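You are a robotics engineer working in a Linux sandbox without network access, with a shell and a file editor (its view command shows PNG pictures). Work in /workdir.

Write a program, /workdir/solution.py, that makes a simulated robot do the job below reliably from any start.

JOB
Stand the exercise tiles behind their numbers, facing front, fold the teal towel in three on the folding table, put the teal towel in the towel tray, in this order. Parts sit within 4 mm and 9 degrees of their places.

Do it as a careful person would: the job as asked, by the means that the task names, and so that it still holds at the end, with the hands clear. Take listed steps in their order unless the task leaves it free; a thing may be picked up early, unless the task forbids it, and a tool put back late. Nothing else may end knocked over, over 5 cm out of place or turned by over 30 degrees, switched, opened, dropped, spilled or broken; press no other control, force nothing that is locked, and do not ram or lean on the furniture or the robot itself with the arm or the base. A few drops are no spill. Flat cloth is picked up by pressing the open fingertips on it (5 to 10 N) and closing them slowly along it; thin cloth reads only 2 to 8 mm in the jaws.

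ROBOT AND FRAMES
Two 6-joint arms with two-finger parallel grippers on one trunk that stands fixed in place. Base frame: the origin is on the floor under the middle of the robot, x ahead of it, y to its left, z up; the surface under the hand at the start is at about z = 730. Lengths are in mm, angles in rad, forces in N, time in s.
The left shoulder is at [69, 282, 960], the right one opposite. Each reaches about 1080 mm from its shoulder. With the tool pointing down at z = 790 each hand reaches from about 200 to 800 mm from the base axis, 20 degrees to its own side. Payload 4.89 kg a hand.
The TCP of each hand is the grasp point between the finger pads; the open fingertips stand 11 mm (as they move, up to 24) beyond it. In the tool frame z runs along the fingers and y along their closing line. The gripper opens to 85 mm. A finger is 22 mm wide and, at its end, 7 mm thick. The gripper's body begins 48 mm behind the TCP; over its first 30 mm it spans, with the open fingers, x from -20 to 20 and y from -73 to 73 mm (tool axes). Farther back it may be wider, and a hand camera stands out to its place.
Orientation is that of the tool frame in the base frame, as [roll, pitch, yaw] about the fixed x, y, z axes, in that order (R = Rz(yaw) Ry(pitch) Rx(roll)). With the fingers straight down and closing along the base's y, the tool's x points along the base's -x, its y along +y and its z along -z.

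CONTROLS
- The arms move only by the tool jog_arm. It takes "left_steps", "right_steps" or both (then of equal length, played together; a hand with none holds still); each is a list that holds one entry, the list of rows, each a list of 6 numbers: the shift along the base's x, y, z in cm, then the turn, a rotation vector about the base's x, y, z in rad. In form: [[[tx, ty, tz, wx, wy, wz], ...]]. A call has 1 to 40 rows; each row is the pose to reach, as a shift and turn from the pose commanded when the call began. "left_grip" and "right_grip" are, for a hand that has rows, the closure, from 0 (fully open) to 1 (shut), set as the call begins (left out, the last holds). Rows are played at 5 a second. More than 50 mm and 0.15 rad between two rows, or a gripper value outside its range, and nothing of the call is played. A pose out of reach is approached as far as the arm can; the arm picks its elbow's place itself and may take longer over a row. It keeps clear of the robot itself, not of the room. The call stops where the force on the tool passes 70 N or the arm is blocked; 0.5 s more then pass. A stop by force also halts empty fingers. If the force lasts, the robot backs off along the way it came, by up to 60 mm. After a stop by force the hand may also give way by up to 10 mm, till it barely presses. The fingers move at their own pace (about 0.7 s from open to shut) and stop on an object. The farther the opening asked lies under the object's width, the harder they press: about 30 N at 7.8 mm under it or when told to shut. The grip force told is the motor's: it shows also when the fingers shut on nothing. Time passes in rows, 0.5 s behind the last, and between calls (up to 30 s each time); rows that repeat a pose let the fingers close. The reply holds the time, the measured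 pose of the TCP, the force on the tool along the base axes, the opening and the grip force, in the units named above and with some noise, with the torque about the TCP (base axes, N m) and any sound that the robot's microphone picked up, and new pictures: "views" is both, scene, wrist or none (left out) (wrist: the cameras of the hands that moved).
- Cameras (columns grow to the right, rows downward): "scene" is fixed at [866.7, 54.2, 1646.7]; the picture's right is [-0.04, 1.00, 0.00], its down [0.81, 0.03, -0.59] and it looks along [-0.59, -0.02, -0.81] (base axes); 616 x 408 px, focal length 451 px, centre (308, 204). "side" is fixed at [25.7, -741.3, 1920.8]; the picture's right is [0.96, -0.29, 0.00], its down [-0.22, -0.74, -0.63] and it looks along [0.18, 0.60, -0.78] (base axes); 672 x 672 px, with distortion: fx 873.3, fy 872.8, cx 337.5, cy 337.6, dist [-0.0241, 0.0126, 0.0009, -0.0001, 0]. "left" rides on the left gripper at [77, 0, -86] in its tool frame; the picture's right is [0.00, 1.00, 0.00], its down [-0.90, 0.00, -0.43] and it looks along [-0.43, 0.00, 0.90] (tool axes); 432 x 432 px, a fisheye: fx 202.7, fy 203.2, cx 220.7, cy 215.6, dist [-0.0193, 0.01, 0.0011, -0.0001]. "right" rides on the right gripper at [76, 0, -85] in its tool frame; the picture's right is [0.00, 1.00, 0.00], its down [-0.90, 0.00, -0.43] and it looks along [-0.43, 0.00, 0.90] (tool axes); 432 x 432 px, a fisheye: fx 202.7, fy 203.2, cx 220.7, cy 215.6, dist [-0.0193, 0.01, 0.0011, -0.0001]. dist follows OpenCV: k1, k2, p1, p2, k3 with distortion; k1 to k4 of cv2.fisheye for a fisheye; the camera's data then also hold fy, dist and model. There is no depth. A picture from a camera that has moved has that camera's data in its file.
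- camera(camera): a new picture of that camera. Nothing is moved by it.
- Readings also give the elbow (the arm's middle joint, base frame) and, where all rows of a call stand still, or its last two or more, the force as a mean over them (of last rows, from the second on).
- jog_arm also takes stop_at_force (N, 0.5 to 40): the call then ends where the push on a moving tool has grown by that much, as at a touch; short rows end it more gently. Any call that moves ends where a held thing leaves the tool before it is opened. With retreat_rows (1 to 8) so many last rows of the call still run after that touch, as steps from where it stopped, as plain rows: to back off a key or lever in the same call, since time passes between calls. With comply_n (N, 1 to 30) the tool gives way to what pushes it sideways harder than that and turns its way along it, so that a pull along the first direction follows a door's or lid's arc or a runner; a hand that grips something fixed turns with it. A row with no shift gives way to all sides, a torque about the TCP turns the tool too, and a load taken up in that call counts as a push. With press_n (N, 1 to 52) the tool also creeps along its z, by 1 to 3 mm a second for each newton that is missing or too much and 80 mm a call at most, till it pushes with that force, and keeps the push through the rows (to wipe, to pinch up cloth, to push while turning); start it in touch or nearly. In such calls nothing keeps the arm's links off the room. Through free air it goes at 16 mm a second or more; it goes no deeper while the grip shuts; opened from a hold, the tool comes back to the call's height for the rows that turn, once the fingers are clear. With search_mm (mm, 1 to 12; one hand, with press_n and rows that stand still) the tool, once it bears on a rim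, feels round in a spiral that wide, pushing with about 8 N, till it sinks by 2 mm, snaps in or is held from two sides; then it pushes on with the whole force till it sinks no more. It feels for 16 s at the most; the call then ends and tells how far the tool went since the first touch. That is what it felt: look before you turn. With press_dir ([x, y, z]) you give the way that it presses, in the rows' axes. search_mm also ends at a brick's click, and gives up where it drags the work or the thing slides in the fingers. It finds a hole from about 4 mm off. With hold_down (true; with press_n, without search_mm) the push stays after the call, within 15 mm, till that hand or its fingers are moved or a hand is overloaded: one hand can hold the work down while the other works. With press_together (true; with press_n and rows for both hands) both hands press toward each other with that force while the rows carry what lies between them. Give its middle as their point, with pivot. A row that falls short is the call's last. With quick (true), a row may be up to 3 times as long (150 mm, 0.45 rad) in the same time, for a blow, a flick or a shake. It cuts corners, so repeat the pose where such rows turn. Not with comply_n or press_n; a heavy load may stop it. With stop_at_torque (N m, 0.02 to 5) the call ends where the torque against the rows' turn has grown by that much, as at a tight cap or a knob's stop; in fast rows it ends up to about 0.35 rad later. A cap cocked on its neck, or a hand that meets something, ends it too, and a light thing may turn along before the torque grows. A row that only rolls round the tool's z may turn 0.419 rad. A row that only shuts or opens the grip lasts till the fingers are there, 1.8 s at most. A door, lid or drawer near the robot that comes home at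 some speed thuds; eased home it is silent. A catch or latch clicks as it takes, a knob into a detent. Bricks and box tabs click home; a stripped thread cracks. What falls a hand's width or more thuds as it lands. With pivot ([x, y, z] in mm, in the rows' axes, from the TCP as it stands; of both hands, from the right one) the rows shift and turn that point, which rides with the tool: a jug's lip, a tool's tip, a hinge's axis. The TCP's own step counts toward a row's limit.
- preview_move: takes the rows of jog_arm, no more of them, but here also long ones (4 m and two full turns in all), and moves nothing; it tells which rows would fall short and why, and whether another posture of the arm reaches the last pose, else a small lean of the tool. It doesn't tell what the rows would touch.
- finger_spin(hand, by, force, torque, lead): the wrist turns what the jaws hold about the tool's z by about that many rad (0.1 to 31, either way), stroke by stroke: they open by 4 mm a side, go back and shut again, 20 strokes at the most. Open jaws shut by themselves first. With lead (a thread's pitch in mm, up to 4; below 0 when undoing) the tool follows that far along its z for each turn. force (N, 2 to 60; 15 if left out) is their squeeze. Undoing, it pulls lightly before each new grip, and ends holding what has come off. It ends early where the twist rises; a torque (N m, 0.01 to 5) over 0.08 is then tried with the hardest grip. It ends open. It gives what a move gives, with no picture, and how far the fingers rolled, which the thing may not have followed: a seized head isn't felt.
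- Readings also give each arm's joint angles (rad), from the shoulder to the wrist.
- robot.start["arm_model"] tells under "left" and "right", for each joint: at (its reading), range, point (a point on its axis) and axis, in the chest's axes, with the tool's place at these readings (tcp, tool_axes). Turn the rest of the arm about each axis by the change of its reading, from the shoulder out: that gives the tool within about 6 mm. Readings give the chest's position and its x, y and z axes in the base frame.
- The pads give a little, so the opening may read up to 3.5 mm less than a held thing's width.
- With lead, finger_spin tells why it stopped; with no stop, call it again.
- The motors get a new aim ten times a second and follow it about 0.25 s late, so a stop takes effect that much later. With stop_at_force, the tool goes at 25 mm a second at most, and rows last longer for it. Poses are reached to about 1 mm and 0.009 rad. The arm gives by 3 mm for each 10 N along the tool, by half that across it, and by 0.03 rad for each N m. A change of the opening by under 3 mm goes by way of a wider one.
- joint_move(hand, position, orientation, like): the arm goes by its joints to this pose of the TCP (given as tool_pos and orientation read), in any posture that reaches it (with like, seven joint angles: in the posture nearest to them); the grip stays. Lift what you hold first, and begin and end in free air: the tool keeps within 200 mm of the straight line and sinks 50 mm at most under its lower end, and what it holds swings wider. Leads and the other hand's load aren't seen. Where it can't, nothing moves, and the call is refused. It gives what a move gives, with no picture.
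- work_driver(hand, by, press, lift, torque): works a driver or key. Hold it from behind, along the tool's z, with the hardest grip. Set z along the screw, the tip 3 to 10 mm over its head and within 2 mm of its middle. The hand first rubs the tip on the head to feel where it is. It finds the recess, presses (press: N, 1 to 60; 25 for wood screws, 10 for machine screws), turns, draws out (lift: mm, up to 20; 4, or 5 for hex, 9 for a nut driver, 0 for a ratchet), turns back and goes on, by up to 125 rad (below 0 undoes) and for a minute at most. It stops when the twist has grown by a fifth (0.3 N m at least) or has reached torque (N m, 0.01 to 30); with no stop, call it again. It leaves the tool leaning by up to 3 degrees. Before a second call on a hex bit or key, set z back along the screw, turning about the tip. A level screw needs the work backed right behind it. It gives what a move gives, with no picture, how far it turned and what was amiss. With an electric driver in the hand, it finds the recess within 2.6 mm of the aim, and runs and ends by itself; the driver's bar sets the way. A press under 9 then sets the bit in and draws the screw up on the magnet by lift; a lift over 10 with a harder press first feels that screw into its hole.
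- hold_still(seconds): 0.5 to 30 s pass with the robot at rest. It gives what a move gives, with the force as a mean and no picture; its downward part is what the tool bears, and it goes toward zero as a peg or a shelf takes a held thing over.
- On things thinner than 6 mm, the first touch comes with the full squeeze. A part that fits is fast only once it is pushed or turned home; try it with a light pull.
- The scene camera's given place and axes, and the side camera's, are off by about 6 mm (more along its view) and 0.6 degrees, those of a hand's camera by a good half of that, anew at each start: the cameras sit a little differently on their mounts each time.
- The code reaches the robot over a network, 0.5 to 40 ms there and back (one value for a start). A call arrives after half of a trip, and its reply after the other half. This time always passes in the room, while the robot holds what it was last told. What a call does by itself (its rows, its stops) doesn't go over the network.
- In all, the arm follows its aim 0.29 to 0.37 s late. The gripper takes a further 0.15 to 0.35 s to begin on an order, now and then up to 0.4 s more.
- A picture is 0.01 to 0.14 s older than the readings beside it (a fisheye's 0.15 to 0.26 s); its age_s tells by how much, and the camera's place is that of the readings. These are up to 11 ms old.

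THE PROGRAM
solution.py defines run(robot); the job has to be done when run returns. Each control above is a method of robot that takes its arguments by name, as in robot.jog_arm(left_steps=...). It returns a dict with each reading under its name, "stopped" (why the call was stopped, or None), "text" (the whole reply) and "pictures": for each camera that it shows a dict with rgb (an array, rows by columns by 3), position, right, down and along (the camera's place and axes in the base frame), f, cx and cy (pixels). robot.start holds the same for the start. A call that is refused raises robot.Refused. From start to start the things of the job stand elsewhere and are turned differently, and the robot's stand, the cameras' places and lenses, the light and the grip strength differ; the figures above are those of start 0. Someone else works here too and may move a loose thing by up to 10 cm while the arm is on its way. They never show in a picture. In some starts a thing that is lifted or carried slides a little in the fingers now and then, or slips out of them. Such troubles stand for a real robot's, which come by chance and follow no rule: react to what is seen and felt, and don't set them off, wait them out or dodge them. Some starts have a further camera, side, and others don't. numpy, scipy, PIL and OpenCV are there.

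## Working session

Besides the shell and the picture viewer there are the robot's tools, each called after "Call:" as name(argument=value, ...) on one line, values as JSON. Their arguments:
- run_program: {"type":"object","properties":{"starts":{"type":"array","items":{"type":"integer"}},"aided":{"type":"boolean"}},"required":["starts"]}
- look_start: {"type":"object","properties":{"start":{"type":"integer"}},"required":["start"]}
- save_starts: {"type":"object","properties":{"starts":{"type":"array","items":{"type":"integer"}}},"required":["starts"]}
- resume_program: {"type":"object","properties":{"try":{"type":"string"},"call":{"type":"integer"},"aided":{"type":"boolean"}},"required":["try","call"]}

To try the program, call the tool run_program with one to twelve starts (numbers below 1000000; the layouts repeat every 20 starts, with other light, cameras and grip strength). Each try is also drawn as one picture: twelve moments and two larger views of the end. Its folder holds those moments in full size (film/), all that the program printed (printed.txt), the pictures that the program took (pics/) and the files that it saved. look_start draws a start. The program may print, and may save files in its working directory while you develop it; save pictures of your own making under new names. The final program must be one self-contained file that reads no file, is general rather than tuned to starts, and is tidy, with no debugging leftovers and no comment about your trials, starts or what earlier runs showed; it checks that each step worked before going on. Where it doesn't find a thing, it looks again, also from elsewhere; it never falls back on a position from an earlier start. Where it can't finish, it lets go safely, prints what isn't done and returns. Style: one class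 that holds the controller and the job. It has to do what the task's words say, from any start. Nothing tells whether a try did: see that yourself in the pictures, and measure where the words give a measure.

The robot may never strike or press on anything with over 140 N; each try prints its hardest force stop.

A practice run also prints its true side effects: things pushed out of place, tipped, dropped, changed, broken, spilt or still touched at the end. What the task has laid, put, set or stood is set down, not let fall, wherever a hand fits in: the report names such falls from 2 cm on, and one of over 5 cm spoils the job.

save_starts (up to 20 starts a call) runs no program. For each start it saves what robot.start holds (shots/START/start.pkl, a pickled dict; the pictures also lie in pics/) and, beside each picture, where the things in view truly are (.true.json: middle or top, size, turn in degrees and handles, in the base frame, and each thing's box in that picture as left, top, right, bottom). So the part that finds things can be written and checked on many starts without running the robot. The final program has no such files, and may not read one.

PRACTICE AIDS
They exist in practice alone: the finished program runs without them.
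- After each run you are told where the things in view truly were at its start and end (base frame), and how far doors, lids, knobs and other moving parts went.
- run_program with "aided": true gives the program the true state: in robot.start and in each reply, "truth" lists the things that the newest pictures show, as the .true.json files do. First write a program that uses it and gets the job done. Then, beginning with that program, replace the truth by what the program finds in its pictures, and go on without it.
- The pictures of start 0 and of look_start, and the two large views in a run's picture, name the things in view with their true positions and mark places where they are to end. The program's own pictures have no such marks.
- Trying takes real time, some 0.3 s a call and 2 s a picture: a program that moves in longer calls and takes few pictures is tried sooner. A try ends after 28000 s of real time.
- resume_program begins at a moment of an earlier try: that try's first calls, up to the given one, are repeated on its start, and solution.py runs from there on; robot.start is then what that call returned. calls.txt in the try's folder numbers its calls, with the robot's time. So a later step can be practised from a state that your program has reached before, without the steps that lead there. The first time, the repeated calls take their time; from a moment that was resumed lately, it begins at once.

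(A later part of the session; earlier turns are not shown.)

Call:
run_program(starts=[0,7,11,17], aided=true)

```text
start 0: the program ran to its end; ended at 359 s after 184 calls; force stops 0; side effects: none; picture: runs/046_start0/film.png
truly, at the start (base frame, mm): exercise stand middle [517.0, 91.0, 743.0], turned -92.0 degrees; exercise tile middle [605.0, 93.0, 777.0], turned -92.0 degrees; exercise tile middle [601.0, -13.0, 777.0], turned -92.0 degrees; exercise tile middle [612.0, 305.0, 777.0], turned -92.0 degrees; exercise tile middle [603.0, 40.0, 777.0], turned -92.0 degrees; exercise tile middle [610.0, 252.0, 777.0], turned -92.0 degrees; exercise tile middle [607.0, 146.0, 777.0], turned -92.0 degrees; exercise tile middle [609.0, 199.0, 777.0], turned -92.0 degrees; teal towel middle [351.0, -201.0, 750.0], its own corners [[349.0, -227.0, 733.0], [418.0, -303.0, 737.0], [436.0, -81.0, 743.0], [172.0, -141.0, 733.0]], 33% lying open; folding table top [585.0, -345.0, 730.0], turned -90.0 degrees; towel tray top [345.0, 175.0, 735.0], turned -90.0 degrees; thumb nut middle [637.0, 455.0, 737.0], turned -90.0 degrees; press cap middle [688.0, 455.0, 738.0], turned -90.0 degrees; thumb nut middle [583.0, 455.0, 737.0], turned -90.0 degrees; press cap middle [736.0, 455.0, 738.0], turned -90.0 degrees; tile holder middle [603.0, 146.0, 743.0], turned -92.0 degrees
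truly, at the end (base frame, mm): exercise stand middle [516.0, 91.0, 743.0], turned -92.0 degrees; exercise tile middle [606.0, 94.0, 777.0], turned -92.0 degrees; exercise tile middle [525.0, 196.0, 777.0], turned -92.0 degrees; exercise tile middle [523.0, 143.0, 777.0], turned -92.0 degrees; exercise tile middle [604.0, 40.0, 777.0], turned -92.0 degrees; exercise tile middle [611.0, 252.0, 777.0], turned -92.0 degrees; exercise tile middle [607.0, 146.0, 777.0], turned -92.0 degrees; exercise tile middle [554.0, -184.0, 734.0], turned 180.0 degrees; teal towel middle [351.0, -201.0, 750.0], its own corners [[349.0, -227.0, 733.0], [418.0, -303.0, 737.0], [436.0, -81.0, 743.0], [172.0, -141.0, 733.0]], 33% lying open; folding table top [585.0, -345.0, 730.0], turned -90.0 degrees; towel tray top [345.0, 175.0, 735.0], turned -90.0 degrees; tile holder middle [603.0, 146.0, 743.0], turned -92.0 degrees; towel tray middle [345.0, 175.0, 745.0], turned -90.0 degrees; stopwatch middle [601.0, -730.0, 739.0], turned -82.0 degrees; thumb nut middle [475.0, 455.0, 737.0], turned -90.0 degrees; thumb nut middle [529.0, 455.0, 737.0], turned -90.0 degrees
2 in 66
3 in 169
failed 7 Blocked('stopped in row 14 (left hand): the arm was blocked (forearm on something outside); the commanded pose is now the measured one')

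start 7: the program ran to its end; ended at 308 s after 170 calls; force stops 0; side effects: none; picture: runs/046_start7/film.png
truly, at the start (base frame, mm): exercise stand middle [625.0, 194.0, 743.0], turned -88.0 degrees; exercise tile middle [716.0, 154.0, 777.0], turned -90.0 degrees; exercise tile middle [715.0, 48.0, 777.0], turned -90.0 degrees; exercise tile middle [717.0, 366.0, 777.0], turned -90.0 degrees; exercise tile middle [715.0, 101.0, 777.0], turned -90.0 degrees; exercise tile middle [717.0, 313.0, 777.0], turned -90.0 degrees; exercise tile middle [716.0, 207.0, 777.0], turned -90.0 degrees; exercise tile middle [716.0, 260.0, 777.0], turned -90.0 degrees; teal towel middle [451.0, -151.0, 750.0], its own corners [[449.0, -177.0, 733.0], [518.0, -253.0, 737.0], [536.0, -31.0, 743.0], [272.0, -91.0, 733.0]], 33% lying open; folding table top [685.0, -295.0, 730.0], turned -90.0 degrees; towel tray top [445.0, 225.0, 735.0], turned -90.0 degrees; thumb nut middle [629.0, 505.0, 737.0], turned -90.0 degrees; thumb nut middle [683.0, 505.0, 737.0], turned -90.0 degrees; thumb nut middle [575.0, 505.0, 737.0], turned -90.0 degrees; thumb nut middle [737.0, 505.0, 737.0], turned -90.0 degrees; keeper strip middle [700.0, 564.0, 746.0], turned -90.0 degrees
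truly, at the end (base frame, mm): exercise stand middle [624.0, 194.0, 743.0], turned -88.0 degrees; exercise tile middle [712.0, 154.0, 777.0], turned -90.0 degrees; exercise tile middle [715.0, 48.0, 777.0], turned -90.0 degrees; exercise tile middle [716.0, 366.0, 777.0], turned -90.0 degrees; exercise tile middle [628.0, 193.0, 777.0], turned -88.0 degrees; exercise tile middle [629.0, 141.0, 777.0], turned -88.0 degrees; exercise tile middle [632.0, 87.0, 777.0], turned -88.0 degrees; exercise tile middle [716.0, 260.0, 777.0], turned -90.0 degrees; teal towel middle [451.0, -151.0, 750.0], its own corners [[449.0, -177.0, 733.0], [518.0, -253.0, 737.0], [536.0, -31.0, 743.0], [272.0, -91.0, 733.0]], 33% lying open; folding table top [685.0, -295.0, 730.0], turned -90.0 degrees; towel tray top [445.0, 225.0, 735.0], turned -90.0 degrees; towel tray middle [445.0, 225.0, 745.0], turned -90.0 degrees; tile holder middle [711.0, 207.0, 743.0], turned -90.0 degrees; thumb nut middle [575.0, 505.0, 737.0], turned -90.0 degrees; thumb nut middle [629.0, 505.0, 737.0], turned -90.0 degrees; thumb nut middle [683.0, 505.0, 737.0], turned -90.0 degrees
4 in 111
5 in 65
6 in 109

start 11: the program ran to its end; ended at 259 s after 137 calls; force stops 0; side effects: none; picture: runs/046_start11/film.png
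truly, at the start (base frame, mm): exercise stand middle [539.0, -2.0, 743.0], turned -98.0 degrees; exercise tile middle [651.0, 32.0, 777.0], turned -94.0 degrees; exercise tile middle [643.0, -73.0, 777.0], turned -94.0 degrees; exercise tile middle [666.0, 244.0, 777.0], turned -94.0 degrees; exercise tile middle [647.0, -21.0, 777.0], turned -94.0 degrees; exercise tile middle [662.0, 191.0, 777.0], turned -94.0 degrees; exercise tile middle [655.0, 85.0, 777.0], turned -94.0 degrees; exercise tile middle [659.0, 138.0, 777.0], turned -94.0 degrees; teal towel middle [351.0, -251.0, 750.0], its own corners [[349.0, -277.0, 733.0], [418.0, -353.0, 737.0], [436.0, -131.0, 743.0], [172.0, -191.0, 733.0]], 33% lying open; folding table top [585.0, -395.0, 730.0], turned -90.0 degrees; towel tray top [345.0, 125.0, 735.0], turned -90.0 degrees; tile holder middle [651.0, 85.0, 743.0], turned -94.0 degrees; thumb nut middle [583.0, 405.0, 737.0], turned -90.0 degrees; thumb nut middle [529.0, 405.0, 737.0], turned -90.0 degrees; thumb nut middle [637.0, 405.0, 737.0], turned -90.0 degrees; thumb nut middle [475.0, 405.0, 737.0], turned -90.0 degrees
truly, at the end (base frame, mm): exercise stand middle [539.0, -2.0, 743.0], turned -98.0 degrees; exercise tile middle [651.0, 32.0, 777.0], turned -94.0 degrees; exercise tile middle [558.0, 103.0, 777.0], turned -98.0 degrees; exercise tile middle [550.0, 49.0, 777.0], turned -98.0 degrees; exercise tile middle [552.0, -274.0, 734.0], turned 179.0 degrees; exercise tile middle [662.0, 191.0, 777.0], turned -94.0 degrees; exercise tile middle [654.0, 85.0, 777.0], turned -94.0 degrees; exercise tile middle [658.0, 138.0, 777.0], turned -94.0 degrees; teal towel middle [351.0, -251.0, 750.0], its own corners [[349.0, -277.0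, 733.0], [418.0, -353.0, 737.0], [436.0, -131.0, 743.0], [172.0, -191.0, 733.0]], 33% lying open; folding table top [585.0, -395.0, 730.0], turned -90.0 degrees; towel tray top [345.0, 125.0, 735.0], turned -90.0 degrees; tile holder middle [650.0, 86.0, 743.0], turned -94.0 degrees; towel tray middle [345.0, 125.0, 745.0], turned -90.0 degrees; stopwatch middle [601.0, -780.0, 739.0], turned -82.0 degrees; thumb nut middle [475.0, 405.0, 737.0], turned -90.0 degrees; thumb nut middle [529.0, 405.0, 737.0], turned -90.0 degrees
2 in 70
3 in 64
failed 4 Blocked('stopped in row 14 (left hand): the arm was blocked (forearm on something outside); the commanded pose is now the measured one')

start 17: the program ran to its end; ended at 687 s after 386 calls; force stops 0; side effects: none; picture: runs/046_start17/film.png
truly, at the start (base frame, mm): exercise stand middle [574.0, 25.0, 743.0], turned -89.0 degrees; exercise tile middle [656.0, -19.0, 777.0], turned -91.0 degrees; exercise tile middle [654.0, -125.0, 777.0], turned -91.0 degrees; exercise tile middle [659.0, 193.0, 777.0], turned -91.0 degrees; exercise tile middle [655.0, -72.0, 777.0], turned -91.0 degrees; exercise tile middle [658.0, 140.0, 777.0], turned -91.0 degrees; exercise tile middle [657.0, 34.0, 777.0], turned -91.0 degrees; exercise tile middle [657.0, 87.0, 777.0], turned -91.0 degrees; teal towel middle [401.0, -301.0, 750.0], its own corners [[399.0, -327.0, 733.0], [468.0, -402.0, 737.0], [486.0, -181.0, 743.0], [222.0, -241.0, 733.0]], 33% lying open; folding table top [635.0, -445.0, 730.0], turned -90.0 degrees; towel tray top [395.0, 75.0, 735.0], turned -90.0 degrees; tile holder middle [653.0, 34.0, 743.0], turned -91.0 degrees; towel tray middle [395.0, 75.0, 745.0],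 turned -90.0 degrees; thumb nut middle [579.0, 355.0, 737.0], turned -90.0 degrees; thumb nut middle [633.0, 355.0, 737.0], turned -90.0 degrees; thumb nut middle [525.0, 355.0, 737.0], turned -90.0 degrees
truly, at the end (base frame, mm): exercise stand middle [574.0, 25.0, 743.0], turned -89.0 degrees; exercise tile middle [575.0, 184.0, 777.0], turned -89.0 degrees; exercise tile middle [655.0, -124.0, 777.0], turned -91.0 degrees; exercise tile middle [658.0, 193.0, 777.0], turned -91.0 degrees; exercise tile middle [615.0, -263.0, 734.0], turned 51.0 degrees; exercise tile middle [618.0, 83.0, 767.0], turned -89.0 degrees; exercise tile middle [656.0, 34.0, 777.0], turned -91.0 degrees; exercise tile middle [657.0, 87.0, 777.0], turned -90.0 degrees; teal towel middle [401.0, -301.0, 750.0], its own corners [[399.0, -327.0, 733.0], [468.0, -402.0, 737.0], [486.0, -181.0, 743.0], [222.0, -241.0, 733.0]], 33% lying open; folding table top [635.0, -445.0, 730.0], turned -90.0 degrees; towel tray top [395.0, 75.0, 735.0], turned -90.0 degrees; tile holder middle [652.0, 34.0, 743.0], turned -91.0 degrees; towel tray middle [395.0, 75.0, 745.0], turned -90.0 degrees; thumb nut middle [525.0, 355.0, 737.0], turned -90.0 degrees; thumb nut middle [579.0, 355.0, 737.0], turned -90.0 degrees; thumb nut middle [633.0, 355.0, 737.0], turned -90.0 degrees
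1 in 38
failed 4 Blocked('the left hand does not reach [ 666. -199.  850.]')
5 NOT IN 295
```

```bash
cd /workdir && ls && ls src runs | head -100 && cat build.sh && wc -l src/*
```

```text
__pycache__
build.sh
crop.py
devlib.py
e1.py
e10.py
e11.py
e2.py
e3.py
e4.py
e5.py
e6.py
e7.py
e8.py
e9.py
ed.py
empty.py
endview.py
inhand.py
inj.py
keep
last.sh
layouts.py
lg.sh
mk.sh
mont.py
off.py
pics
plans.py
runs
shots
solution.py
src
start0
summ.py
t1.py
t10.py
t11.py
t12.py
t13.py
t14.py
t15.py
t16.py
t17.py
t18.py
t19.py
t2.py
t20.py
t21.py
t22.py
t23.py
t24.py
t25.py
t26.py
t27.py
t28.py
t29.py
t3.py
t30.py
t31.py
t32.py
t33.py
t34.py
t35.py
t36.py
t4.py
t40.py
t41.py
t42.py
t43.py
t5.py
t6.py
t7.py
t8.py
t9.py
tl.py
tm.py
vis.py
x1.py
x10.py
x11.py
x12.py
x2.py
x3.py
x4.py
x5.py
x6.py
x7.py
x8.py
x9.py
xlib.py
runs:
002_start0
003_start0
004_start0
005_start0
006_start0
007_start0
008_start1
008_start10
008_start13
008_start16
008_start4
008_start7
009_start0
009_start1
010_start0
011_start0
012_start0
012_start1
012_start2
012_start3
012_start4
012_start5
012_start6
012_start7
012_start8
012_start9
013_start0
014_start0
015_start10
015_start11
015_start12
015_start13
015_start14
015_start15
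015_start16
015_start17
015_start18
015_start19
015_start21
015_start9
016_start0
016_start2
016_start7
017_start7
018_start0
018_start14
018_start16
018_start2
019_start0
020_start0
021_start10
021_start14
021_start16
022_start14
023_start11
023_start17
024_start17
025_start20
025_start22
025_start27
025_start31
025_start34
025_start37
026_start23
026_start24
026_start25
026_start26
026_start28
026_start29
026_start30
026_start32
026_start33
026_start35
026_start36
026_start41
027_start0
027_start1
027_start12
027_start13
027_start15
027_start18
027_start3
027_start4
027_start5
027_start6
027_start8
027_start9
028_start102
028_start110
028_start117
034_start102
034_start232
034_start244
034_start275
034_start289
035_start1
035_start13
035_start18
035_start3
#!/bin/bash
# build.sh [extra file]: development build; build.sh final: without the debugging lines
cd /workdir
if [ "$1" = final ]; then cat src/*.py | grep -v '# DEBUG$' > solution.py
else cat src/*.py $1 > solution.py; fi
python3 -m py_compile solution.py
   65 src/00_head.py
  230 src/10_move.py
  288 src/20_see.py
  352 src/30_tiles.py
  129 src/40_cloth_see.py
  354 src/50_towel.py
   33 src/60_main.py
 1451 total
```

```bash
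cd /workdir && cat src/00* src/10*
```

```text
"""Stand the exercise tiles behind their numbers, fold the towel in three, put it in its tray.

Lengths are in mm and forces in N, in the robot's base frame.
"""
import contextlib
import itertools
import re

import cv2
import numpy as np
from scipy.ndimage import (gaussian_filter, gaussian_filter1d, grey_closing, map_coordinates, maximum_filter1d,
                           minimum_filter1d, uniform_filter1d)
from scipy.optimize import least_squares
from scipy.spatial.transform import Rotation

STEPS = {"tiles": "stand the tiles behind their numbers", "fold": "fold the towel in three",
         "tray": "put the towel in the tray"}
HANDS = ("left", "right")
SIDE = {"left": 1, "right": -1}
UP = np.array([0.0, 0.0, 1.0])
TABLE_Z = 730.0
CLEAR = TABLE_Z + 135  # a hand this high passes over all that stands on the table

# Left arm: its base axis at shoulder height; the wrist's offsets back from the TCP, sideways and inward.
SHOULDER = np.array([60.0, 420.0, 960.0])
WRIST = (242.0, 133.0, 100.0)

# Gripper, in its tool frame.
CAMERA_AT = np.array([77.0, 0.0, -86.0])
FULL_OPENING = 85.0
TIP = 24.0

# Tiles and stand. Their frames: x along the row from 1 to 7, y to the back, z up.
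COLOURS = (  # hue, its spread, least saturation, least chroma
    (3, 13, 0.38, 0.22), (26, 12, 0.42, 0.25), (56, 16, 0.3, 0.25), (122, 22, 0.26, 0.11),
    (182, 22, 0.28, 0.12), (221, 22, 0.28, 0.12), (267, 22, 0.28, 0.12))
TILE = np.array([45.0, 8.0, 74.0])
PITCH = 53.0
STAND_TOP = TABLE_Z + 26.0
SLOT_DEPTH = 16.0
LABEL = np.array([31.0, 20.0])
LABEL_AHEAD = 20.3
TILE_Z = STAND_TOP - SLOT_DEPTH + TILE[2] / 2

# Towel and tray.
TOWEL_HUE, WOOD_HUE = 182, 33
TEAL = 0.27  # the towel's least saturation
LENGTH, WIDTH = 450.0, 300.0
BITE, JAWS = 36.0, 46.0  # a pinch at an edge: the cloth that it takes in, and its opening
STACK_BITE, STACK_JAWS = 45.0, 56.0  # the same for three layers
SHORT_SPAN = WIDTH + 20  # hands that get farther apart hold more than a short edge
MARGIN = 14.0  # from a corner to the pinch
CLOTH_Z, STACK_Z = TABLE_Z + 4, TABLE_Z + 12  # the top of one layer, and of three
HEAP, OPENED, ONE_FOLD, FOLDED = range(4)
FREE_DEPTH, FREE_WIDTH = 465.0, 690.0  # the clear part of the table, from its near edge and from the tray
TRAY, TRAY_RIM, TRAY_FLOOR = np.array([230.0, 340.0]), TABLE_Z + 30, TABLE_Z + 5
MAP_ORIGIN, MAP_CELL, MAP_SHAPE = np.array([60.0, -1000.0]), 2.0, (460, 850)


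class Job:
    """The robot's controller and the job that it does."""

    class Failed(Exception):
        """A step cannot be finished."""

    class Blocked(Failed):
        """A move was stopped or fell short."""

    class Unseen(Failed):
        """A tile is nowhere to be seen."""

    class Missed(Exception):
        """A grasp did not come about; the hands may open where they are."""

    class Unreachable(Missed):
        """A grasp was not tried, as there is no room for it."""

    class Slipped(Exception):
        """What a hand held has left it."""

    def __init__(self, robot):
        self.robot = robot
        self.state = robot.start
        self.mounts = {hand: np.zeros(6) for hand in HANDS}
        self.stand = None
        self.tiles = {}
        self.loose = set()
        self.tray = self.front = None
        self.side = np.inf
        self.misses = []
        self.done = set()
        self.calls, self.file = 0, open("log.txt", "w")  # DEBUG

    def log(self, *what):  # DEBUG
        with np.printoptions(precision=2, suppress=True, linewidth=250):  # DEBUG
            print(f"[{self.calls} {self.state['time']}]", *what, file=self.file, flush=True)  # DEBUG
 # DEBUG
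    def snap(self, name, camera="scene"):  # DEBUG
        if not self.robot.start.get("truth"):  # DEBUG
            return  # DEBUG
        self.calls += 1  # DEBUG
        truth = self.robot.camera(camera=camera).get("truth", [])  # DEBUG
        self.log("snap", name, *[(np.array(t["own_corners"]).astype(int).tolist(), t["top_z"], t["lies_open"]) for t in truth if t["name"] == "teal towel"])  # DEBUG
 # DEBUG
    def mark(self, name):  # DEBUG
        import pickle, base64  # DEBUG
        keep = {k: v for k, v in vars(self).items() if k not in ("robot", "state", "file", "mask", "truth")}  # DEBUG
        open("marks.txt", "a").write(f"{name} {self.calls} {base64.b64encode(pickle.dumps(keep)).decode()}\n")  # DEBUG
        self.log("mark", name)  # DEBUG
 # DEBUG
    # ------------------------------------------------------------------ arms

    def place(self, hand):
        return np.array(self.state[hand + "_tool_pos"], float)

    def axes(self, hand):
        return Rotation.from_euler("xyz", self.state[hand + "_orientation"]).as_matrix()

    def force(self, hand):
        return np.array(self.state.get(hand + "_mean force", self.state[hand + "_force"]), float)

    def opening(self, hand):
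        return self.state[hand + "_grip_width"]

    def holds(self, hand):
        """Whether the fingers stand shut on something; empty, they are never left narrow or squeezing."""
        return self.opening(hand) > 1 and (self.opening(hand) < 21 or self.state[hand + "_grasp_force"] > 12)

    @staticmethod
    def unit(vector):
        vector = np.asarray(vector, float)
        return vector / np.linalg.norm(vector)

    @staticmethod
    def across(ahead):
        return np.array([-ahead[1], ahead[0]])

    @staticmethod
    def turn(axis, degrees):
        return Rotation.from_rotvec(np.asarray(axis, float) * np.radians(degrees)).as_matrix()

    @classmethod
    def down(cls, camera_side):
        """Tool axes with the fingers straight down and the camera on this side."""
        x = cls.unit([camera_side[0], camera_side[1], 0.0])
        return np.stack([x, np.cross(-UP, x), -UP], axis=1)

    @staticmethod
    def bearing(vector):
        return np.degrees(np.arctan2(vector[1], vector[0]))

    @staticmethod
    def reach(hand, place):
        return np.asarray(place, float) - SHOULDER * [1, SIDE[hand], 1]

    @classmethod
    def heading(cls, hand, place, axes):
        """The camera's bearing, counted without a jump over the range in which the wrist can roll, and that roll."""
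        wrist = cls.reach(hand, place) - axes[:, 2] * WRIST[0]
        arm = cls.bearing(wrist) + SIDE[hand] * np.degrees(np.arcsin(min(WRIST[1] / np.hypot(*wrist[:2]), 1)))
        roll = (cls.bearing(axes[:, 0]) - arm) % 360 - 180
        return arm + roll, roll

    @classmethod
    def lean(cls, hand, place, axes, about=None):
        """These axes, leant as little as it takes to bring the wrist into the arm's easy reach."""
        reach = cls.reach(hand, place)
        about = cls.unit(np.cross(UP, reach)) if about is None else about
        for degrees in sorted(range(-39, 40, 3), key=abs):
            leant = cls.turn(about, degrees) @ axes
            wrist = reach - leant[:, 2] * WRIST[0]
            out = wrist[0] ** 2 + wrist[1] ** 2 - WRIST[1] ** 2
            if out > 130 ** 2 and 170 < np.hypot(np.sqrt(out) - WRIST[2], wrist[2]) < 780:
                return leant
        return axes

    @staticmethod
    def rows(poses, base):
        """Poses as rows from a base pose; their turns run on past half a turn without a jump."""
        rows, last = [], np.zeros(3)
        for place, axes in poses:
            turn = Rotation.from_matrix(axes @ base[1].T).as_rotvec()
            other_way = turn * (1 - 2 * np.pi / max(np.linalg.norm(turn), 1e-9))
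            last = min(turn, other_way, key=lambda way: np.linalg.norm(way - last))
            rows.append(np.r_[(place - base[0]) / 10, last].tolist())
        return [rows]

    def jog(self, steps, opening=None, **options):
        """One call of jog_arm; the opening is one for all its hands, or one for each."""
        for hand, rows in steps.items():
            options[hand + "_steps"] = rows
            width = opening.get(hand) if isinstance(opening, dict) else opening
            if width is not None:
                options[hand + "_grip"] = float(np.clip(1 - width / FULL_OPENING, 0, 1))
        self.state = self.robot.jog_arm(**options)
        self.calls += 1  # DEBUG
        self.log("  jog", *[f"{h[0]} {self.place(h)} F{self.force(h)} w{self.opening(h)} g{self.state[h + '_grasp_force']}" for h in steps], (self.state["stopped"] or "")[:150], *[l[:170] for l in self.state["text"].split("\n") if "reach" in l or not l.startswith(("left", "right", "chest", "time", "stopped in row"))])  # DEBUG
        return self.state["stopped"]

    def interpolate(self, paths, step):
        """Each hand's poses, from where it is through its list of (place, axes or None), in rows of step mm."""
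        poses = {hand: [(self.place(hand), self.axes(hand))] for hand in paths}
        for goals in zip(*paths.values()):
            legs = {}
            for hand, (place, axes) in zip(paths, goals):
                start, held = poses[hand][-1]
                axes = held if axes is None else axes
                spin = self.heading(hand, place, axes)[0] - self.heading(hand, start, held)[0]
                tilt = Rotation.from_matrix(axes @ (self.turn(UP, spin) @ held).T).as_rotvec()
                legs[hand] = (start, held, np.asarray(place, float) - start, spin, tilt)
            count = int(np.ceil(max(max(np.linalg.norm(shift) / step, 1,
                                        (np.radians(abs(spin)) + np.linalg.norm(tilt)) / 0.14)
                                    for _, _, shift, spin, tilt in legs.values())))
            for hand, (start, held, shift, spin, tilt) in legs.items():
                poses[hand] += [(start + shift * t,
                                 Rotation.from_rotvec(tilt * t).as_matrix() @ self.turn(UP, spin * t) @ held)
                                for t in np.arange(1, count + 1) / count]
        return poses

    def travel(self, paths, step=40.0, rest=2, exact=True, **options):
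        """Take the hands together through their lists of (place, axes or None), step mm a row.

        Returns why the move was stopped, or None.
        """
        poses = self.interpolate(paths, step)
        for hand in paths:
            poses[hand] += poses[hand][-1:] * rest
        for first in range(1, max(map(len, poses.values())), 40):
            stopped = self.jog({hand: self.rows(poses[hand][first:first + 40], poses[hand][first - 1])
                                for hand in paths}, **options)
            if stopped:
                if "stop_at_force" in options and "as much as was asked" in stopped:
                    return stopped
                raise (self.Slipped if "left the tool" in stopped else self.Blocked)(stopped)
        for hand in paths:
            if exact and np.linalg.norm(self.place(hand) - poses[hand][-1][0]) > 10:
                raise self.Blocked(f"the {hand} hand does not reach {poses[hand][-1][0].round()}")
        return None

    def move(self, hand, place, axes=None, **options):
        return self.travel({hand: [(place, axes)]}, **options)

    def settle(self, hand, place, axes, within=0.6):
        """Move, and correct what the joints leave over."""
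        self.move(hand, place, axes)
        for _ in range(4):
            if np.linalg.norm((self.place(hand) - place)[:2]) < within:
                break
            self.move(hand, place, axes, rest=1)

    def fly(self, hand, place, axes, clear, **options):
        """Go to a pose by way of a height at which the hand clears what stands on the table."""
        here, place = self.place(hand), np.asarray(place, float)
        path = [([*here[:2], clear], None)] if here[2] < clear - 3 else []
        if place[2] < clear - 3:
            path.append(([*place[:2], clear], axes))
        self.travel({hand: path + [(place, axes)]}, **options)

    def park(self, hand):
        """Take a hand up and over to its own side, out of the other's way."""
        self.fly(hand, [450, 540 if hand == "left" else -560, 1060], self.down([-1, 0]), 1000, rest=0, exact=False)

    def stay(self, hands, rows=3, **options):
        return self.jog({hand: [[[0.0] * 6] * rows] for hand in hands}, **options)

    def touch(self, hand, place, axes=None, force=4.0, step=5.0, **options):
        """Go gently toward a place; True if the hand met something on the way."""
        return bool(self.move(hand, place, axes, step=step, rest=1, stop_at_force=force, **options))

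    def reaches(self, paths):
        """Whether the arms get to the ends of these lists of poses."""
        poses = self.interpolate(paths, 120)
        steps = {hand + "_steps": self.rows(poses[hand][:0:-3][::-1], poses[hand][0]) for hand in paths}
        self.calls += 1  # DEBUG
        text = self.robot.preview_move(**steps)["text"]
        self.log("  preview", text[:300])  # DEBUG
        last = max(len(rows[0]) for rows in steps.values())
        return not re.search(rf"fall short: row [\d, ]*\b{last} \(", text)

    def look(self, hand):
        self.calls += 1  # DEBUG
        reply = self.robot.camera(camera=hand)
        self.truth = reply.get("truth", [])  # DEBUG
        self.log("  look", hand, *[f"{t['name']} {t.get('own_corners', t['centre'])} {t.get('yaw', '')} {t.get('tilt', '')};" for t in self.truth if t["name"] in getattr(self, "watch", ())])  # DEBUG
        return self.develop(hand, reply["pictures"][hand])

    def look_from(self, hand, eye, axes, clear=CLEAR):
        """A picture with the hand's camera at this place."""
        place = np.asarray(eye, float) - axes @ CAMERA_AT
        if self.holds(hand):
            clear = max(clear, CLEAR + TILE[2] - TIP)
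            place[2] = max(place[2], clear)
        self.fly(hand, place, self.lean(hand, place, axes), clear, rest=3, exact=False)
        return self.look(hand)
```

```bash
cd /workdir && cat src/30*
```

```text
    # ------------------------------------------------------------------ tiles

    def lookouts(self, near=None):
        """Pictures of the table: from above a place if one is given, then from all over."""
        eyes = [(500, 170, 1150), (480, -100, 1120), (600, 350, 1120), (350, 250, 1150), (620, 0, 1100)]
        if near is not None:
            eyes.insert(0, (near[0] - 50, near[1], 1040))
        for eye in eyes:
            yield self.look_from("left", eye, self.down([-1, 0]))

    def find_stand(self, calibrate=False):
        """Find the stand; with calibrate, also how the left camera sits on its mount."""
        for view in self.lookouts(self.stand and self.stand[0]):
            rough = self.spot_stand(view)
            if rough is None:
                continue
            middle, (along, back, _) = rough[0] - rough[1][:, 1] * LABEL_AHEAD, rough[1].T
            stations = [(middle + UP * 195, self.down(along))]
            if calibrate:
                stations = [(middle - along * 60 + UP * 195, self.down(-along)),
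                            (middle - back * 45 + UP * 245, self.turn(along, 15) @ self.down(-back)),
                            (middle + UP * 195, self.down(-back)),
                            (middle + along * 60 + UP * 195, self.down(along))]
            views = [view] + [self.look_from("left", *station) for station in stations]
            mount = self.mounts["left"]
            pose, share = self.fit(views, self.label_outline(range(7)), self.spot_stand(views[-1]) or rough,
                                   [10, 10, 0.5, 0.001, 0.001, 0.05], "left" if calibrate else None, (8, 4, 2, 2))
            self.log("stand", pose[0], pose[1][:, 0], share, self.mounts["left"] * [1, 1, 1, 57, 57, 57])  # DEBUG
            if share > 0.55:
                self.stand = pose
                return view
            self.mounts["left"] = mount
        raise self.Failed("the stand is not to be seen")

    def label(self, number):
        return self.stand[0] + self.stand[1] @ [(number - 3) * PITCH, -LABEL_AHEAD, 0]

    def slot(self, number):
        """The pose of a tile that stands in its slot."""
        place, axes = self.stand
        return place * [1, 1, 0] + axes[:, 0] * (number - 3) * PITCH + UP * TILE_Z, axes

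    def in_place(self, number, pose):
        """Whether a tile that is seen in this pose sits in its slot, which leaves it about 1 mm of play."""
        place, axes = self.slot(number)
        turned = np.degrees(Rotation.from_matrix(pose[1] @ axes.T).magnitude())
        return np.linalg.norm(pose[0] - place) < 6 and turned < 9

    def find_tile(self, number):
        """A tile's pose and a view of it: from straight above, as long as it stands in a slot."""
        lookouts = self.lookouts(self.stand[0] + self.stand[1][:, 1] * 60)
        pose = self.tiles.get(number)
        for _ in range(0 if number in self.loose else 10):
            if pose is None:
                view = next(lookouts, None)
                if view is None:
                    break
                pose, _ = self.spot_tile(view, number)
                continue
            self.tiles[number] = last = pose
            view = self.look_from("left", pose[0] + UP * 173, self.down(pose[1][:, 0]))
            pose, share = self.spot_tile(view, number)
            self.log("tile", number + 1, pose and pose[0], share)  # DEBUG
            if share > 0.7 and np.linalg.norm(pose[0] - last[0]) < 20:
                self.side = min(self.side, pose[0][1] - PITCH / 2 - 5)
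                return pose, view
        self.loose.add(number)
        return self.find_loose(number)

    def find_loose(self, number):
        """The pose of a tile that may have fallen, from five sides, and a view of it."""
        last, tried = self.tiles.get(number, self.slot(number)), []
        for view in self.lookouts(last[0]):
            spots = [middle for middle, area, _ in self.patches(view, number, STAND_TOP) if 120 < area < 6000
                     and np.linalg.norm(middle - last[0]) < 350
                     and (area > 900 or np.linalg.norm(middle - self.label(number)) > 10)]
            for near in sorted(spots, key=lambda spot: np.linalg.norm(spot - last[0]))[:3]:
                if sum(np.linalg.norm(near - spot) < 30 for spot in tried) > 1:
                    continue
                tried.append(near)
                views = [view] + [self.look_from("left", near + [x, y, 200], self.down([-abs(y), -abs(x)]))
                                  for x, y in ((0, 130), (0, -130), (130, 0), (-130, 0))]
                pose, share = self.spot_loose(views, number, near)
                self.log("loose", number + 1, near, pose[0], share)  # DEBUG
                if share > 0.5:
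                    pose = self.way_round(views, number, pose, last[1])  # DEBUG
                    self.log("   up", pose[1][:, 2], "front", -pose[1][:, 1], self.ev, [(t["centre"], t["tilt"]) for t in self.truth if t["name"] == "exercise tile" and np.linalg.norm(t["centre"] - pose[0]) < 20])  # DEBUG
                    return self.way_round(views, number, pose, last[1]), views[1]
        raise self.Unseen(f"tile {number + 1} is not to be seen")

    def in_tool(self, hand, pose):
        return (pose[0] - self.place(hand)) @ self.axes(hand), self.axes(hand).T @ pose[1]

    def from_tool(self, hand, pose):
        return self.place(hand) + self.axes(hand) @ pose[0], self.axes(hand) @ pose[1]

    def pick_tile(self, number, pose, view):
        """Take an upright tile by its top; its pose in the tool's frame, or None.

        A last picture tells whether it is still there and, with the earlier view, as high as was thought.
        """
        axes = pose[1] * [1, -1, -1]
        grip = pose[0] + pose[1][:, 2] * (TILE[2] / 2 - 11)
        self.fly("left", grip + UP * 45, axes, grip[2] + 45, opening=32)
        last, top = self.look("left"), self.tile_outline(number, 68)
        seen, share = self.fit([last], top, pose, [3, 3, 0.01, 0.001, 0.001, 0.05], reaches=(4, 2))
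        both, _ = self.fit([view, last], top, pose, [3, 3, 6, 0.001, 0.001, 0.05], reaches=(9, 4, 2))
        self.log("check", seen[0] - pose[0], share, both[0] - pose[0])  # DEBUG
        if share < 0.5 or np.linalg.norm(seen[0] - pose[0]) > 3 or abs(both[0][2] - pose[0][2]) > 6:
            return None
        if not self.touch("left", grip, axes):
            self.settle("left", grip, axes, 1.3)
            self.stay(["left"], 5, opening=0)
            if 3 < self.opening("left") < 11:
                place, _ = self.in_tool("left", pose)
                return place * [1, 0, 1], np.diag([1.0, -1.0, -1.0])
        self.let_go("left", 32)
        return None

    def let_go(self, hand, opening):
        self.stay([hand], 4, opening=opening)
        self.move(hand, self.place(hand) - self.axes(hand)[:, 2] * 55, rest=0)

    @staticmethod
    def over(goal, held, height=SLOT_DEPTH + 16):
        """The hand's pose that holds the tile this far above a pose."""
        axes = goal[1] @ held[1].T
        return goal[0] + UP * height - axes @ held[0], axes

    def carry_tile(self, goal, held):
        """Bring the held tile over a slot, by the lane behind the stand."""
        back = self.stand[1][:, 1]
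        place, axes = self.over(goal, held)
        lane = place + back * (42 + (self.stand[0] - goal[0]) @ back)
        start = np.array([*self.place("left")[:2], lane[2]])
        self.move("left", start, step=15, rest=0)
        self.travel({"left": [(start + back * ((lane - start) @ back), axes), (lane, axes), (place, axes)]},
                    step=25, rest=3)

    def held_tile(self, view, number, held):
        """The tile's pose in the tool's frame, from where its top and its foot end in the picture.

        The foot's colour fades in the shade, so a second fit takes its edge against the dark slot.
        """
        top, foot = (np.array([((x, y, z), (np.sign(x), 0, np.sign(z) * 0.5)) for y in (-1.5, -0.5, 0.5, 1.5)])
                     for x, z in ((0.7 - TILE[0] / 2, TILE[2] / 2 - 0.7), (TILE[0] / 2, -TILE[2] / 2)))
        pose = self.from_tool("left", held)
        for image, reaches in ((number, (18, 4)), ("value", (9, 3))):
            ends = [(number, top[:, 0], top[:, 1]), (image, foot[:, 0], foot[:, 1])]
            fitted, share = self.fit([view], lambda eye: ends, pose, [2, 0.01, 4, 0.001, 0.07, 0.001],
                                     reaches=reaches, faint=0.025)
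            self.shares = getattr(self, "shares", ())[-1:] + (share,)  # DEBUG
            pose = fitted if share > 0.7 else pose
        seen = self.in_tool("left", pose)
        self.seen = seen  # DEBUG
        self.log("held", seen[0] - held[0], Rotation.from_matrix(seen[1] @ held[1].T).as_rotvec()[1] * 57, share, "at", pose[0], [(t["centre"], t["tilt"]) for t in self.truth if t["name"] == "exercise tile" and np.linalg.norm(t["centre"] - pose[0]) < 25])  # DEBUG
        return seen if np.linalg.norm(self.foot(seen) - self.foot(held)) > 2.8 else held

    @staticmethod
    def foot(pose):
        return pose[0] - pose[1][:, 2] * TILE[2] / 2

    def feel_into_slot(self, goal, held):
        """Put one corner of the tile in, slide till the other drops, and push it home; True if it went."""
        along, back, _ = goal[1].T
        seat, upright = self.foot(goal), goal[1] @ held[1].T
        leaning = self.turn(back, 5) @ upright
        aim = seat - along * 2.5 - leaning @ self.foot(held)

        def gap():
            return (self.foot(self.from_tool("left", held)) - seat) @ goal[1]

        self.move("left", aim + UP * (SLOT_DEPTH + 6), leaning, step=8, rest=3)
        free = self.force("left")
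        self.touch("left", aim + UP * 7, force=2, step=2)
        self.stay(["left"], 3, press_n=3)
        for _ in range(11):
            push = (self.force("left") - free) @ back
            self.log("   gap", gap(), push)  # DEBUG
            if gap()[2] < 9 or gap()[0] > 3:
                break
            on_rail = gap()[2] > SLOT_DEPTH - 0.5
            step = back * np.clip(0.6 * push - 0.3 * on_rail * gap()[1], -0.8, 0.8) + along * (0.3 if on_rail else 1.0)
            self.move("left", self.place("left") + step, step=1, press_n=3, exact=False)
        if gap()[2] < SLOT_DEPTH - 5:
            below = self.foot(self.from_tool("left", held)) * [1, 1, 0] + UP * (seat[2] - 5) - along * 0.8
            self.touch("left", below - upright @ self.foot(held), upright, step=2.5)
        self.log("in", gap())  # DEBUG
        return gap()[2] < 5

    def set_tile(self, number, held):
        """Stand the held tile in its slot; True if it went in."""
        if number in self.loose:
            self.fly("left", *self.over(self.slot(number), held), CLEAR + 40, step=25, rest=3)
        else:
            self.carry_tile(self.slot(number), held)
        for _ in range(6):
            if not self.holds("left"):
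                raise self.Slipped("the fingers are empty")
            if number + 1 in self.tiles and self.in_place(number + 1, self.tiles[number + 1]):
                self.move("left", self.place("left") + UP * 30, step=15, rest=3)  # the neighbour hides the foot
            view = self.look("left")
            stand, share = self.fit([view], self.label_outline(range(number, min(number + 3, 7))),
                                    self.stand, [3, 3, 0.01, 0.001, 0.001, 0.003])
            self.log("over slot", number + 1, "stand", (stand[0] - self.stand[0]) @ stand[1], share)  # DEBUG
            if share < 0.5:
                self.move("left", self.place("left") + UP * 90)
                self.find_stand()
                self.fly("left", *self.over(self.slot(number), held), CLEAR + 40, rest=3)
                continue
            self.stand, held = stand, self.held_tile(view, number, held)
            if self.feel_into_slot(self.slot(number), held):
                return True
            self.move("left", self.place("left") + UP * 15, step=8, rest=0)
            self.move("left", *self.over(self.slot(number), held), step=8, rest=3)
        self.set_aside(number, self.stand[1], held)
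        return False

    def spare_place(self):
        """A clear place on the table, beyond the end of the lane."""
        lane, along = self.stand[0] + self.stand[1][:, 1] * 45, self.stand[1][:, 0]
        return (lane + along * (self.row_end() - 70 - lane[1]) / along[1]) * [1, 1, 0] + UP * TABLE_Z

    def row_end(self):
        """The y at which the stand and the tiles' holder end on the right."""
        return min(self.slot(6)[0][1] - 45, self.side)

    def set_aside(self, number, axes, held):
        """Lower the held tile, with these axes, onto the spare place."""
        self.tiles[number] = goal = self.spare_place() + UP * (np.abs(axes[2]) @ TILE / 2), axes
        self.fly("left", *self.over(goal, held, 25), CLEAR + 40, step=25)
        self.touch("left", *self.over(goal, held, -8), force=3, step=3)

    def grip_across(self, pose, goal):
        """Tool axes from above that close along the row as nearly as may be, and can take the tile to a goal."""
        closing = max(pose[1].T, key=lambda axis: abs(axis @ self.stand[1][:, 0]) - 1.5 * abs(axis[2]))
        fingers = self.unit(closing * closing[2] - UP)

        def strain(tool):
            turned = goal[1] @ pose[1].T @ tool
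            roll = max(abs(self.heading("left", *at)[1]) for at in ((pose[0], tool), (goal[0], turned)))
            return roll + 500 * (roll > 165) - 400 * turned[2, 0]

        return min((np.stack([np.cross(y, fingers), y, fingers], axis=1) for y in (closing, -closing)), key=strain)

    def turn_up(self, number, pose, offset):
        """Take a fallen tile one step nearer to standing; offset shifts the grip along its length.

        It is first laid on the spare place with its top to the left. There a hand that leans
        by 45 degrees takes it and rolls half round, which raises that end; the same roll lays
        down a tile that stands on its head.
        """
        place, axes = pose
        steepest = np.argmax(np.abs(axes[2]))
        up = np.eye(3)[steepest] * np.sign(axes[2, steepest])
        left = np.eye(3)[2] if steepest < 2 else np.eye(3)[1] * np.sign(axes[2, 1] + 0.2 * axes[1, 1])
        goal = np.array([np.cross(left, up), left, up])
        askew = Rotation.from_matrix(axes @ goal.T)
        if np.linalg.norm((place - self.spare_place())[:2]) < 40 and askew.magnitude() < 0.35 and up[2] < 1:
            tool = self.turn([1, 0, 0], -45) @ self.down([0, -1 if steepest < 2 else 1])
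            tool, goal = askew.as_matrix() @ tool, self.turn(tool[:, 2], 180) @ goal
            offset = 8 if steepest < 2 else -12
        else:
            tool = self.grip_across(pose, (self.spare_place(), goal))
            offset *= abs(tool[:, 1] @ axes[:, 2]) < 0.5
        fingers, width = tool[:, 2], np.abs(tool[:, 1] @ axes) @ TILE
        surface = np.min((TILE / 2 - [0, 0, abs(offset)]) / (np.abs(fingers @ axes) + 1e-6))
        tip = TIP - 13 * (width / FULL_OPENING) ** 2.6
        grip, opening = place + axes[:, 2] * offset + fingers * (17 - surface - tip), min(width + 16, FULL_OPENING)
        self.log("turn up", "goal", goal.ravel(), "tool", fingers, tool[:, 0], width, grip)  # DEBUG
        self.fly("left", grip - fingers * 70 + UP * 10, tool, CLEAR + 40, opening=opening)
        self.move("left", grip - fingers * 40, tool, step=15, stop_at_force=4)
        if self.touch("left", grip, tool, step=3):
            self.move("left", self.place("left") + UP * 1.5, step=2)
        self.stay(["left"], 5, opening=0)
        if abs(self.opening("left") - width + 1.5) < 4.5:
            self.set_aside(number, goal, self.in_tool("left", pose))
        self.let_go("left", opening)

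    def faces_back(self, pose):
        """Whether a tile shows clearly more print from behind than from the front."""
        place, axes = pose
        eyes = [place + axes @ [0, side * 120, 170] for side in (-1, 1)]
        front, back = (self.print_on(self.look_from("left", eye, self.down(axes[:, 0])), pose) for eye in eyes)
        self.log("faces", front, back)  # DEBUG
        return back > 3 * front

    def stray_tiles(self):
        """The tiles that do not stand in their slots with their pictures to the front."""
        for again in (False, True):
            if again:
                self.find_stand()
            middle, (along, back, _) = self.stand[0], self.stand[1].T
            views = [self.look_from("left", middle - back * ahead + UP * 210, self.turn(along, tilt) @ self.down(-back))
                     for ahead, tilt in ((40, 0), (150, 10))]
            stand, share = self.fit(views, self.label_outline(range(7)), self.stand, [3, 3, 0.01, 0.001, 0.001, 0.01])
            if share > 0.6:
                self.stand = stand
                break
        strays = []
        for number in range(7):
            pose, share = self.fit(views, self.tile_outline(number, SLOT_DEPTH), self.slot(number),
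                                   [3, 2, 3, 0.03, 0.03, 0.03], reaches=(5, 3, 2))
            self.log("stands", number + 1, (pose[0] - self.slot(number)[0]) @ pose[1], Rotation.from_matrix(pose[1] @ self.stand[1].T).as_rotvec() * 57, round(share, 2), round(self.print_on(views[1], pose), 3))  # DEBUG
            if share < 0.5 or not self.in_place(number, pose):
                strays.append(number)
            elif self.print_on(views[1], pose) < 0.025 and self.faces_back(pose):
                self.tiles[number] = pose[0], self.turn(UP, 180) @ pose[1]
                strays.append(number)
        return strays

    def stand_tile(self, number):
        for offset in (0, 0, 18, -18) * 3:
            pose, view = self.find_tile(number)
            self.tiles[number] = pose
            if self.in_place(number, pose):
                return
            try:
                if pose[1][2, 2] < np.cos(np.radians(15)):
                    self.turn_up(number, pose, offset)
                    continue
                held = self.pick_tile(number, pose, view)
                if held is not None:
                    went_in = self.set_tile(number, held)
                    self.let_go("left", 28)
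                    if went_in:
                        self.tiles[number] = self.slot(number)
                        self.loose.discard(number)
                        return
            except self.Slipped:
                self.log("SLIPPED", __import__("sys").exc_info()[1])  # DEBUG
                self.tiles[number] = self.place("left") * [1, 1, 0] + UP * STAND_TOP, self.tiles[number][1]
                self.let_go("left", max(self.opening("left") + 16, 28))
            self.loose.add(number)

    def stand_tiles(self):
        self.park("right")
        view = self.find_stand(calibrate=True)
        for number in range(7):
            pose, _ = self.spot_tile(view, number)
            if pose is not None:
                self.tiles[number] = pose
        strays = range(7)
        for _ in range(3):
            for number in strays:
                with contextlib.suppress(self.Unseen):
                    self.stand_tile(number)
            strays = self.stray_tiles()
            if not strays:
                return
        raise self.Failed(f"tiles {[number + 1 for number in strays]} do not stand in their slots")
```

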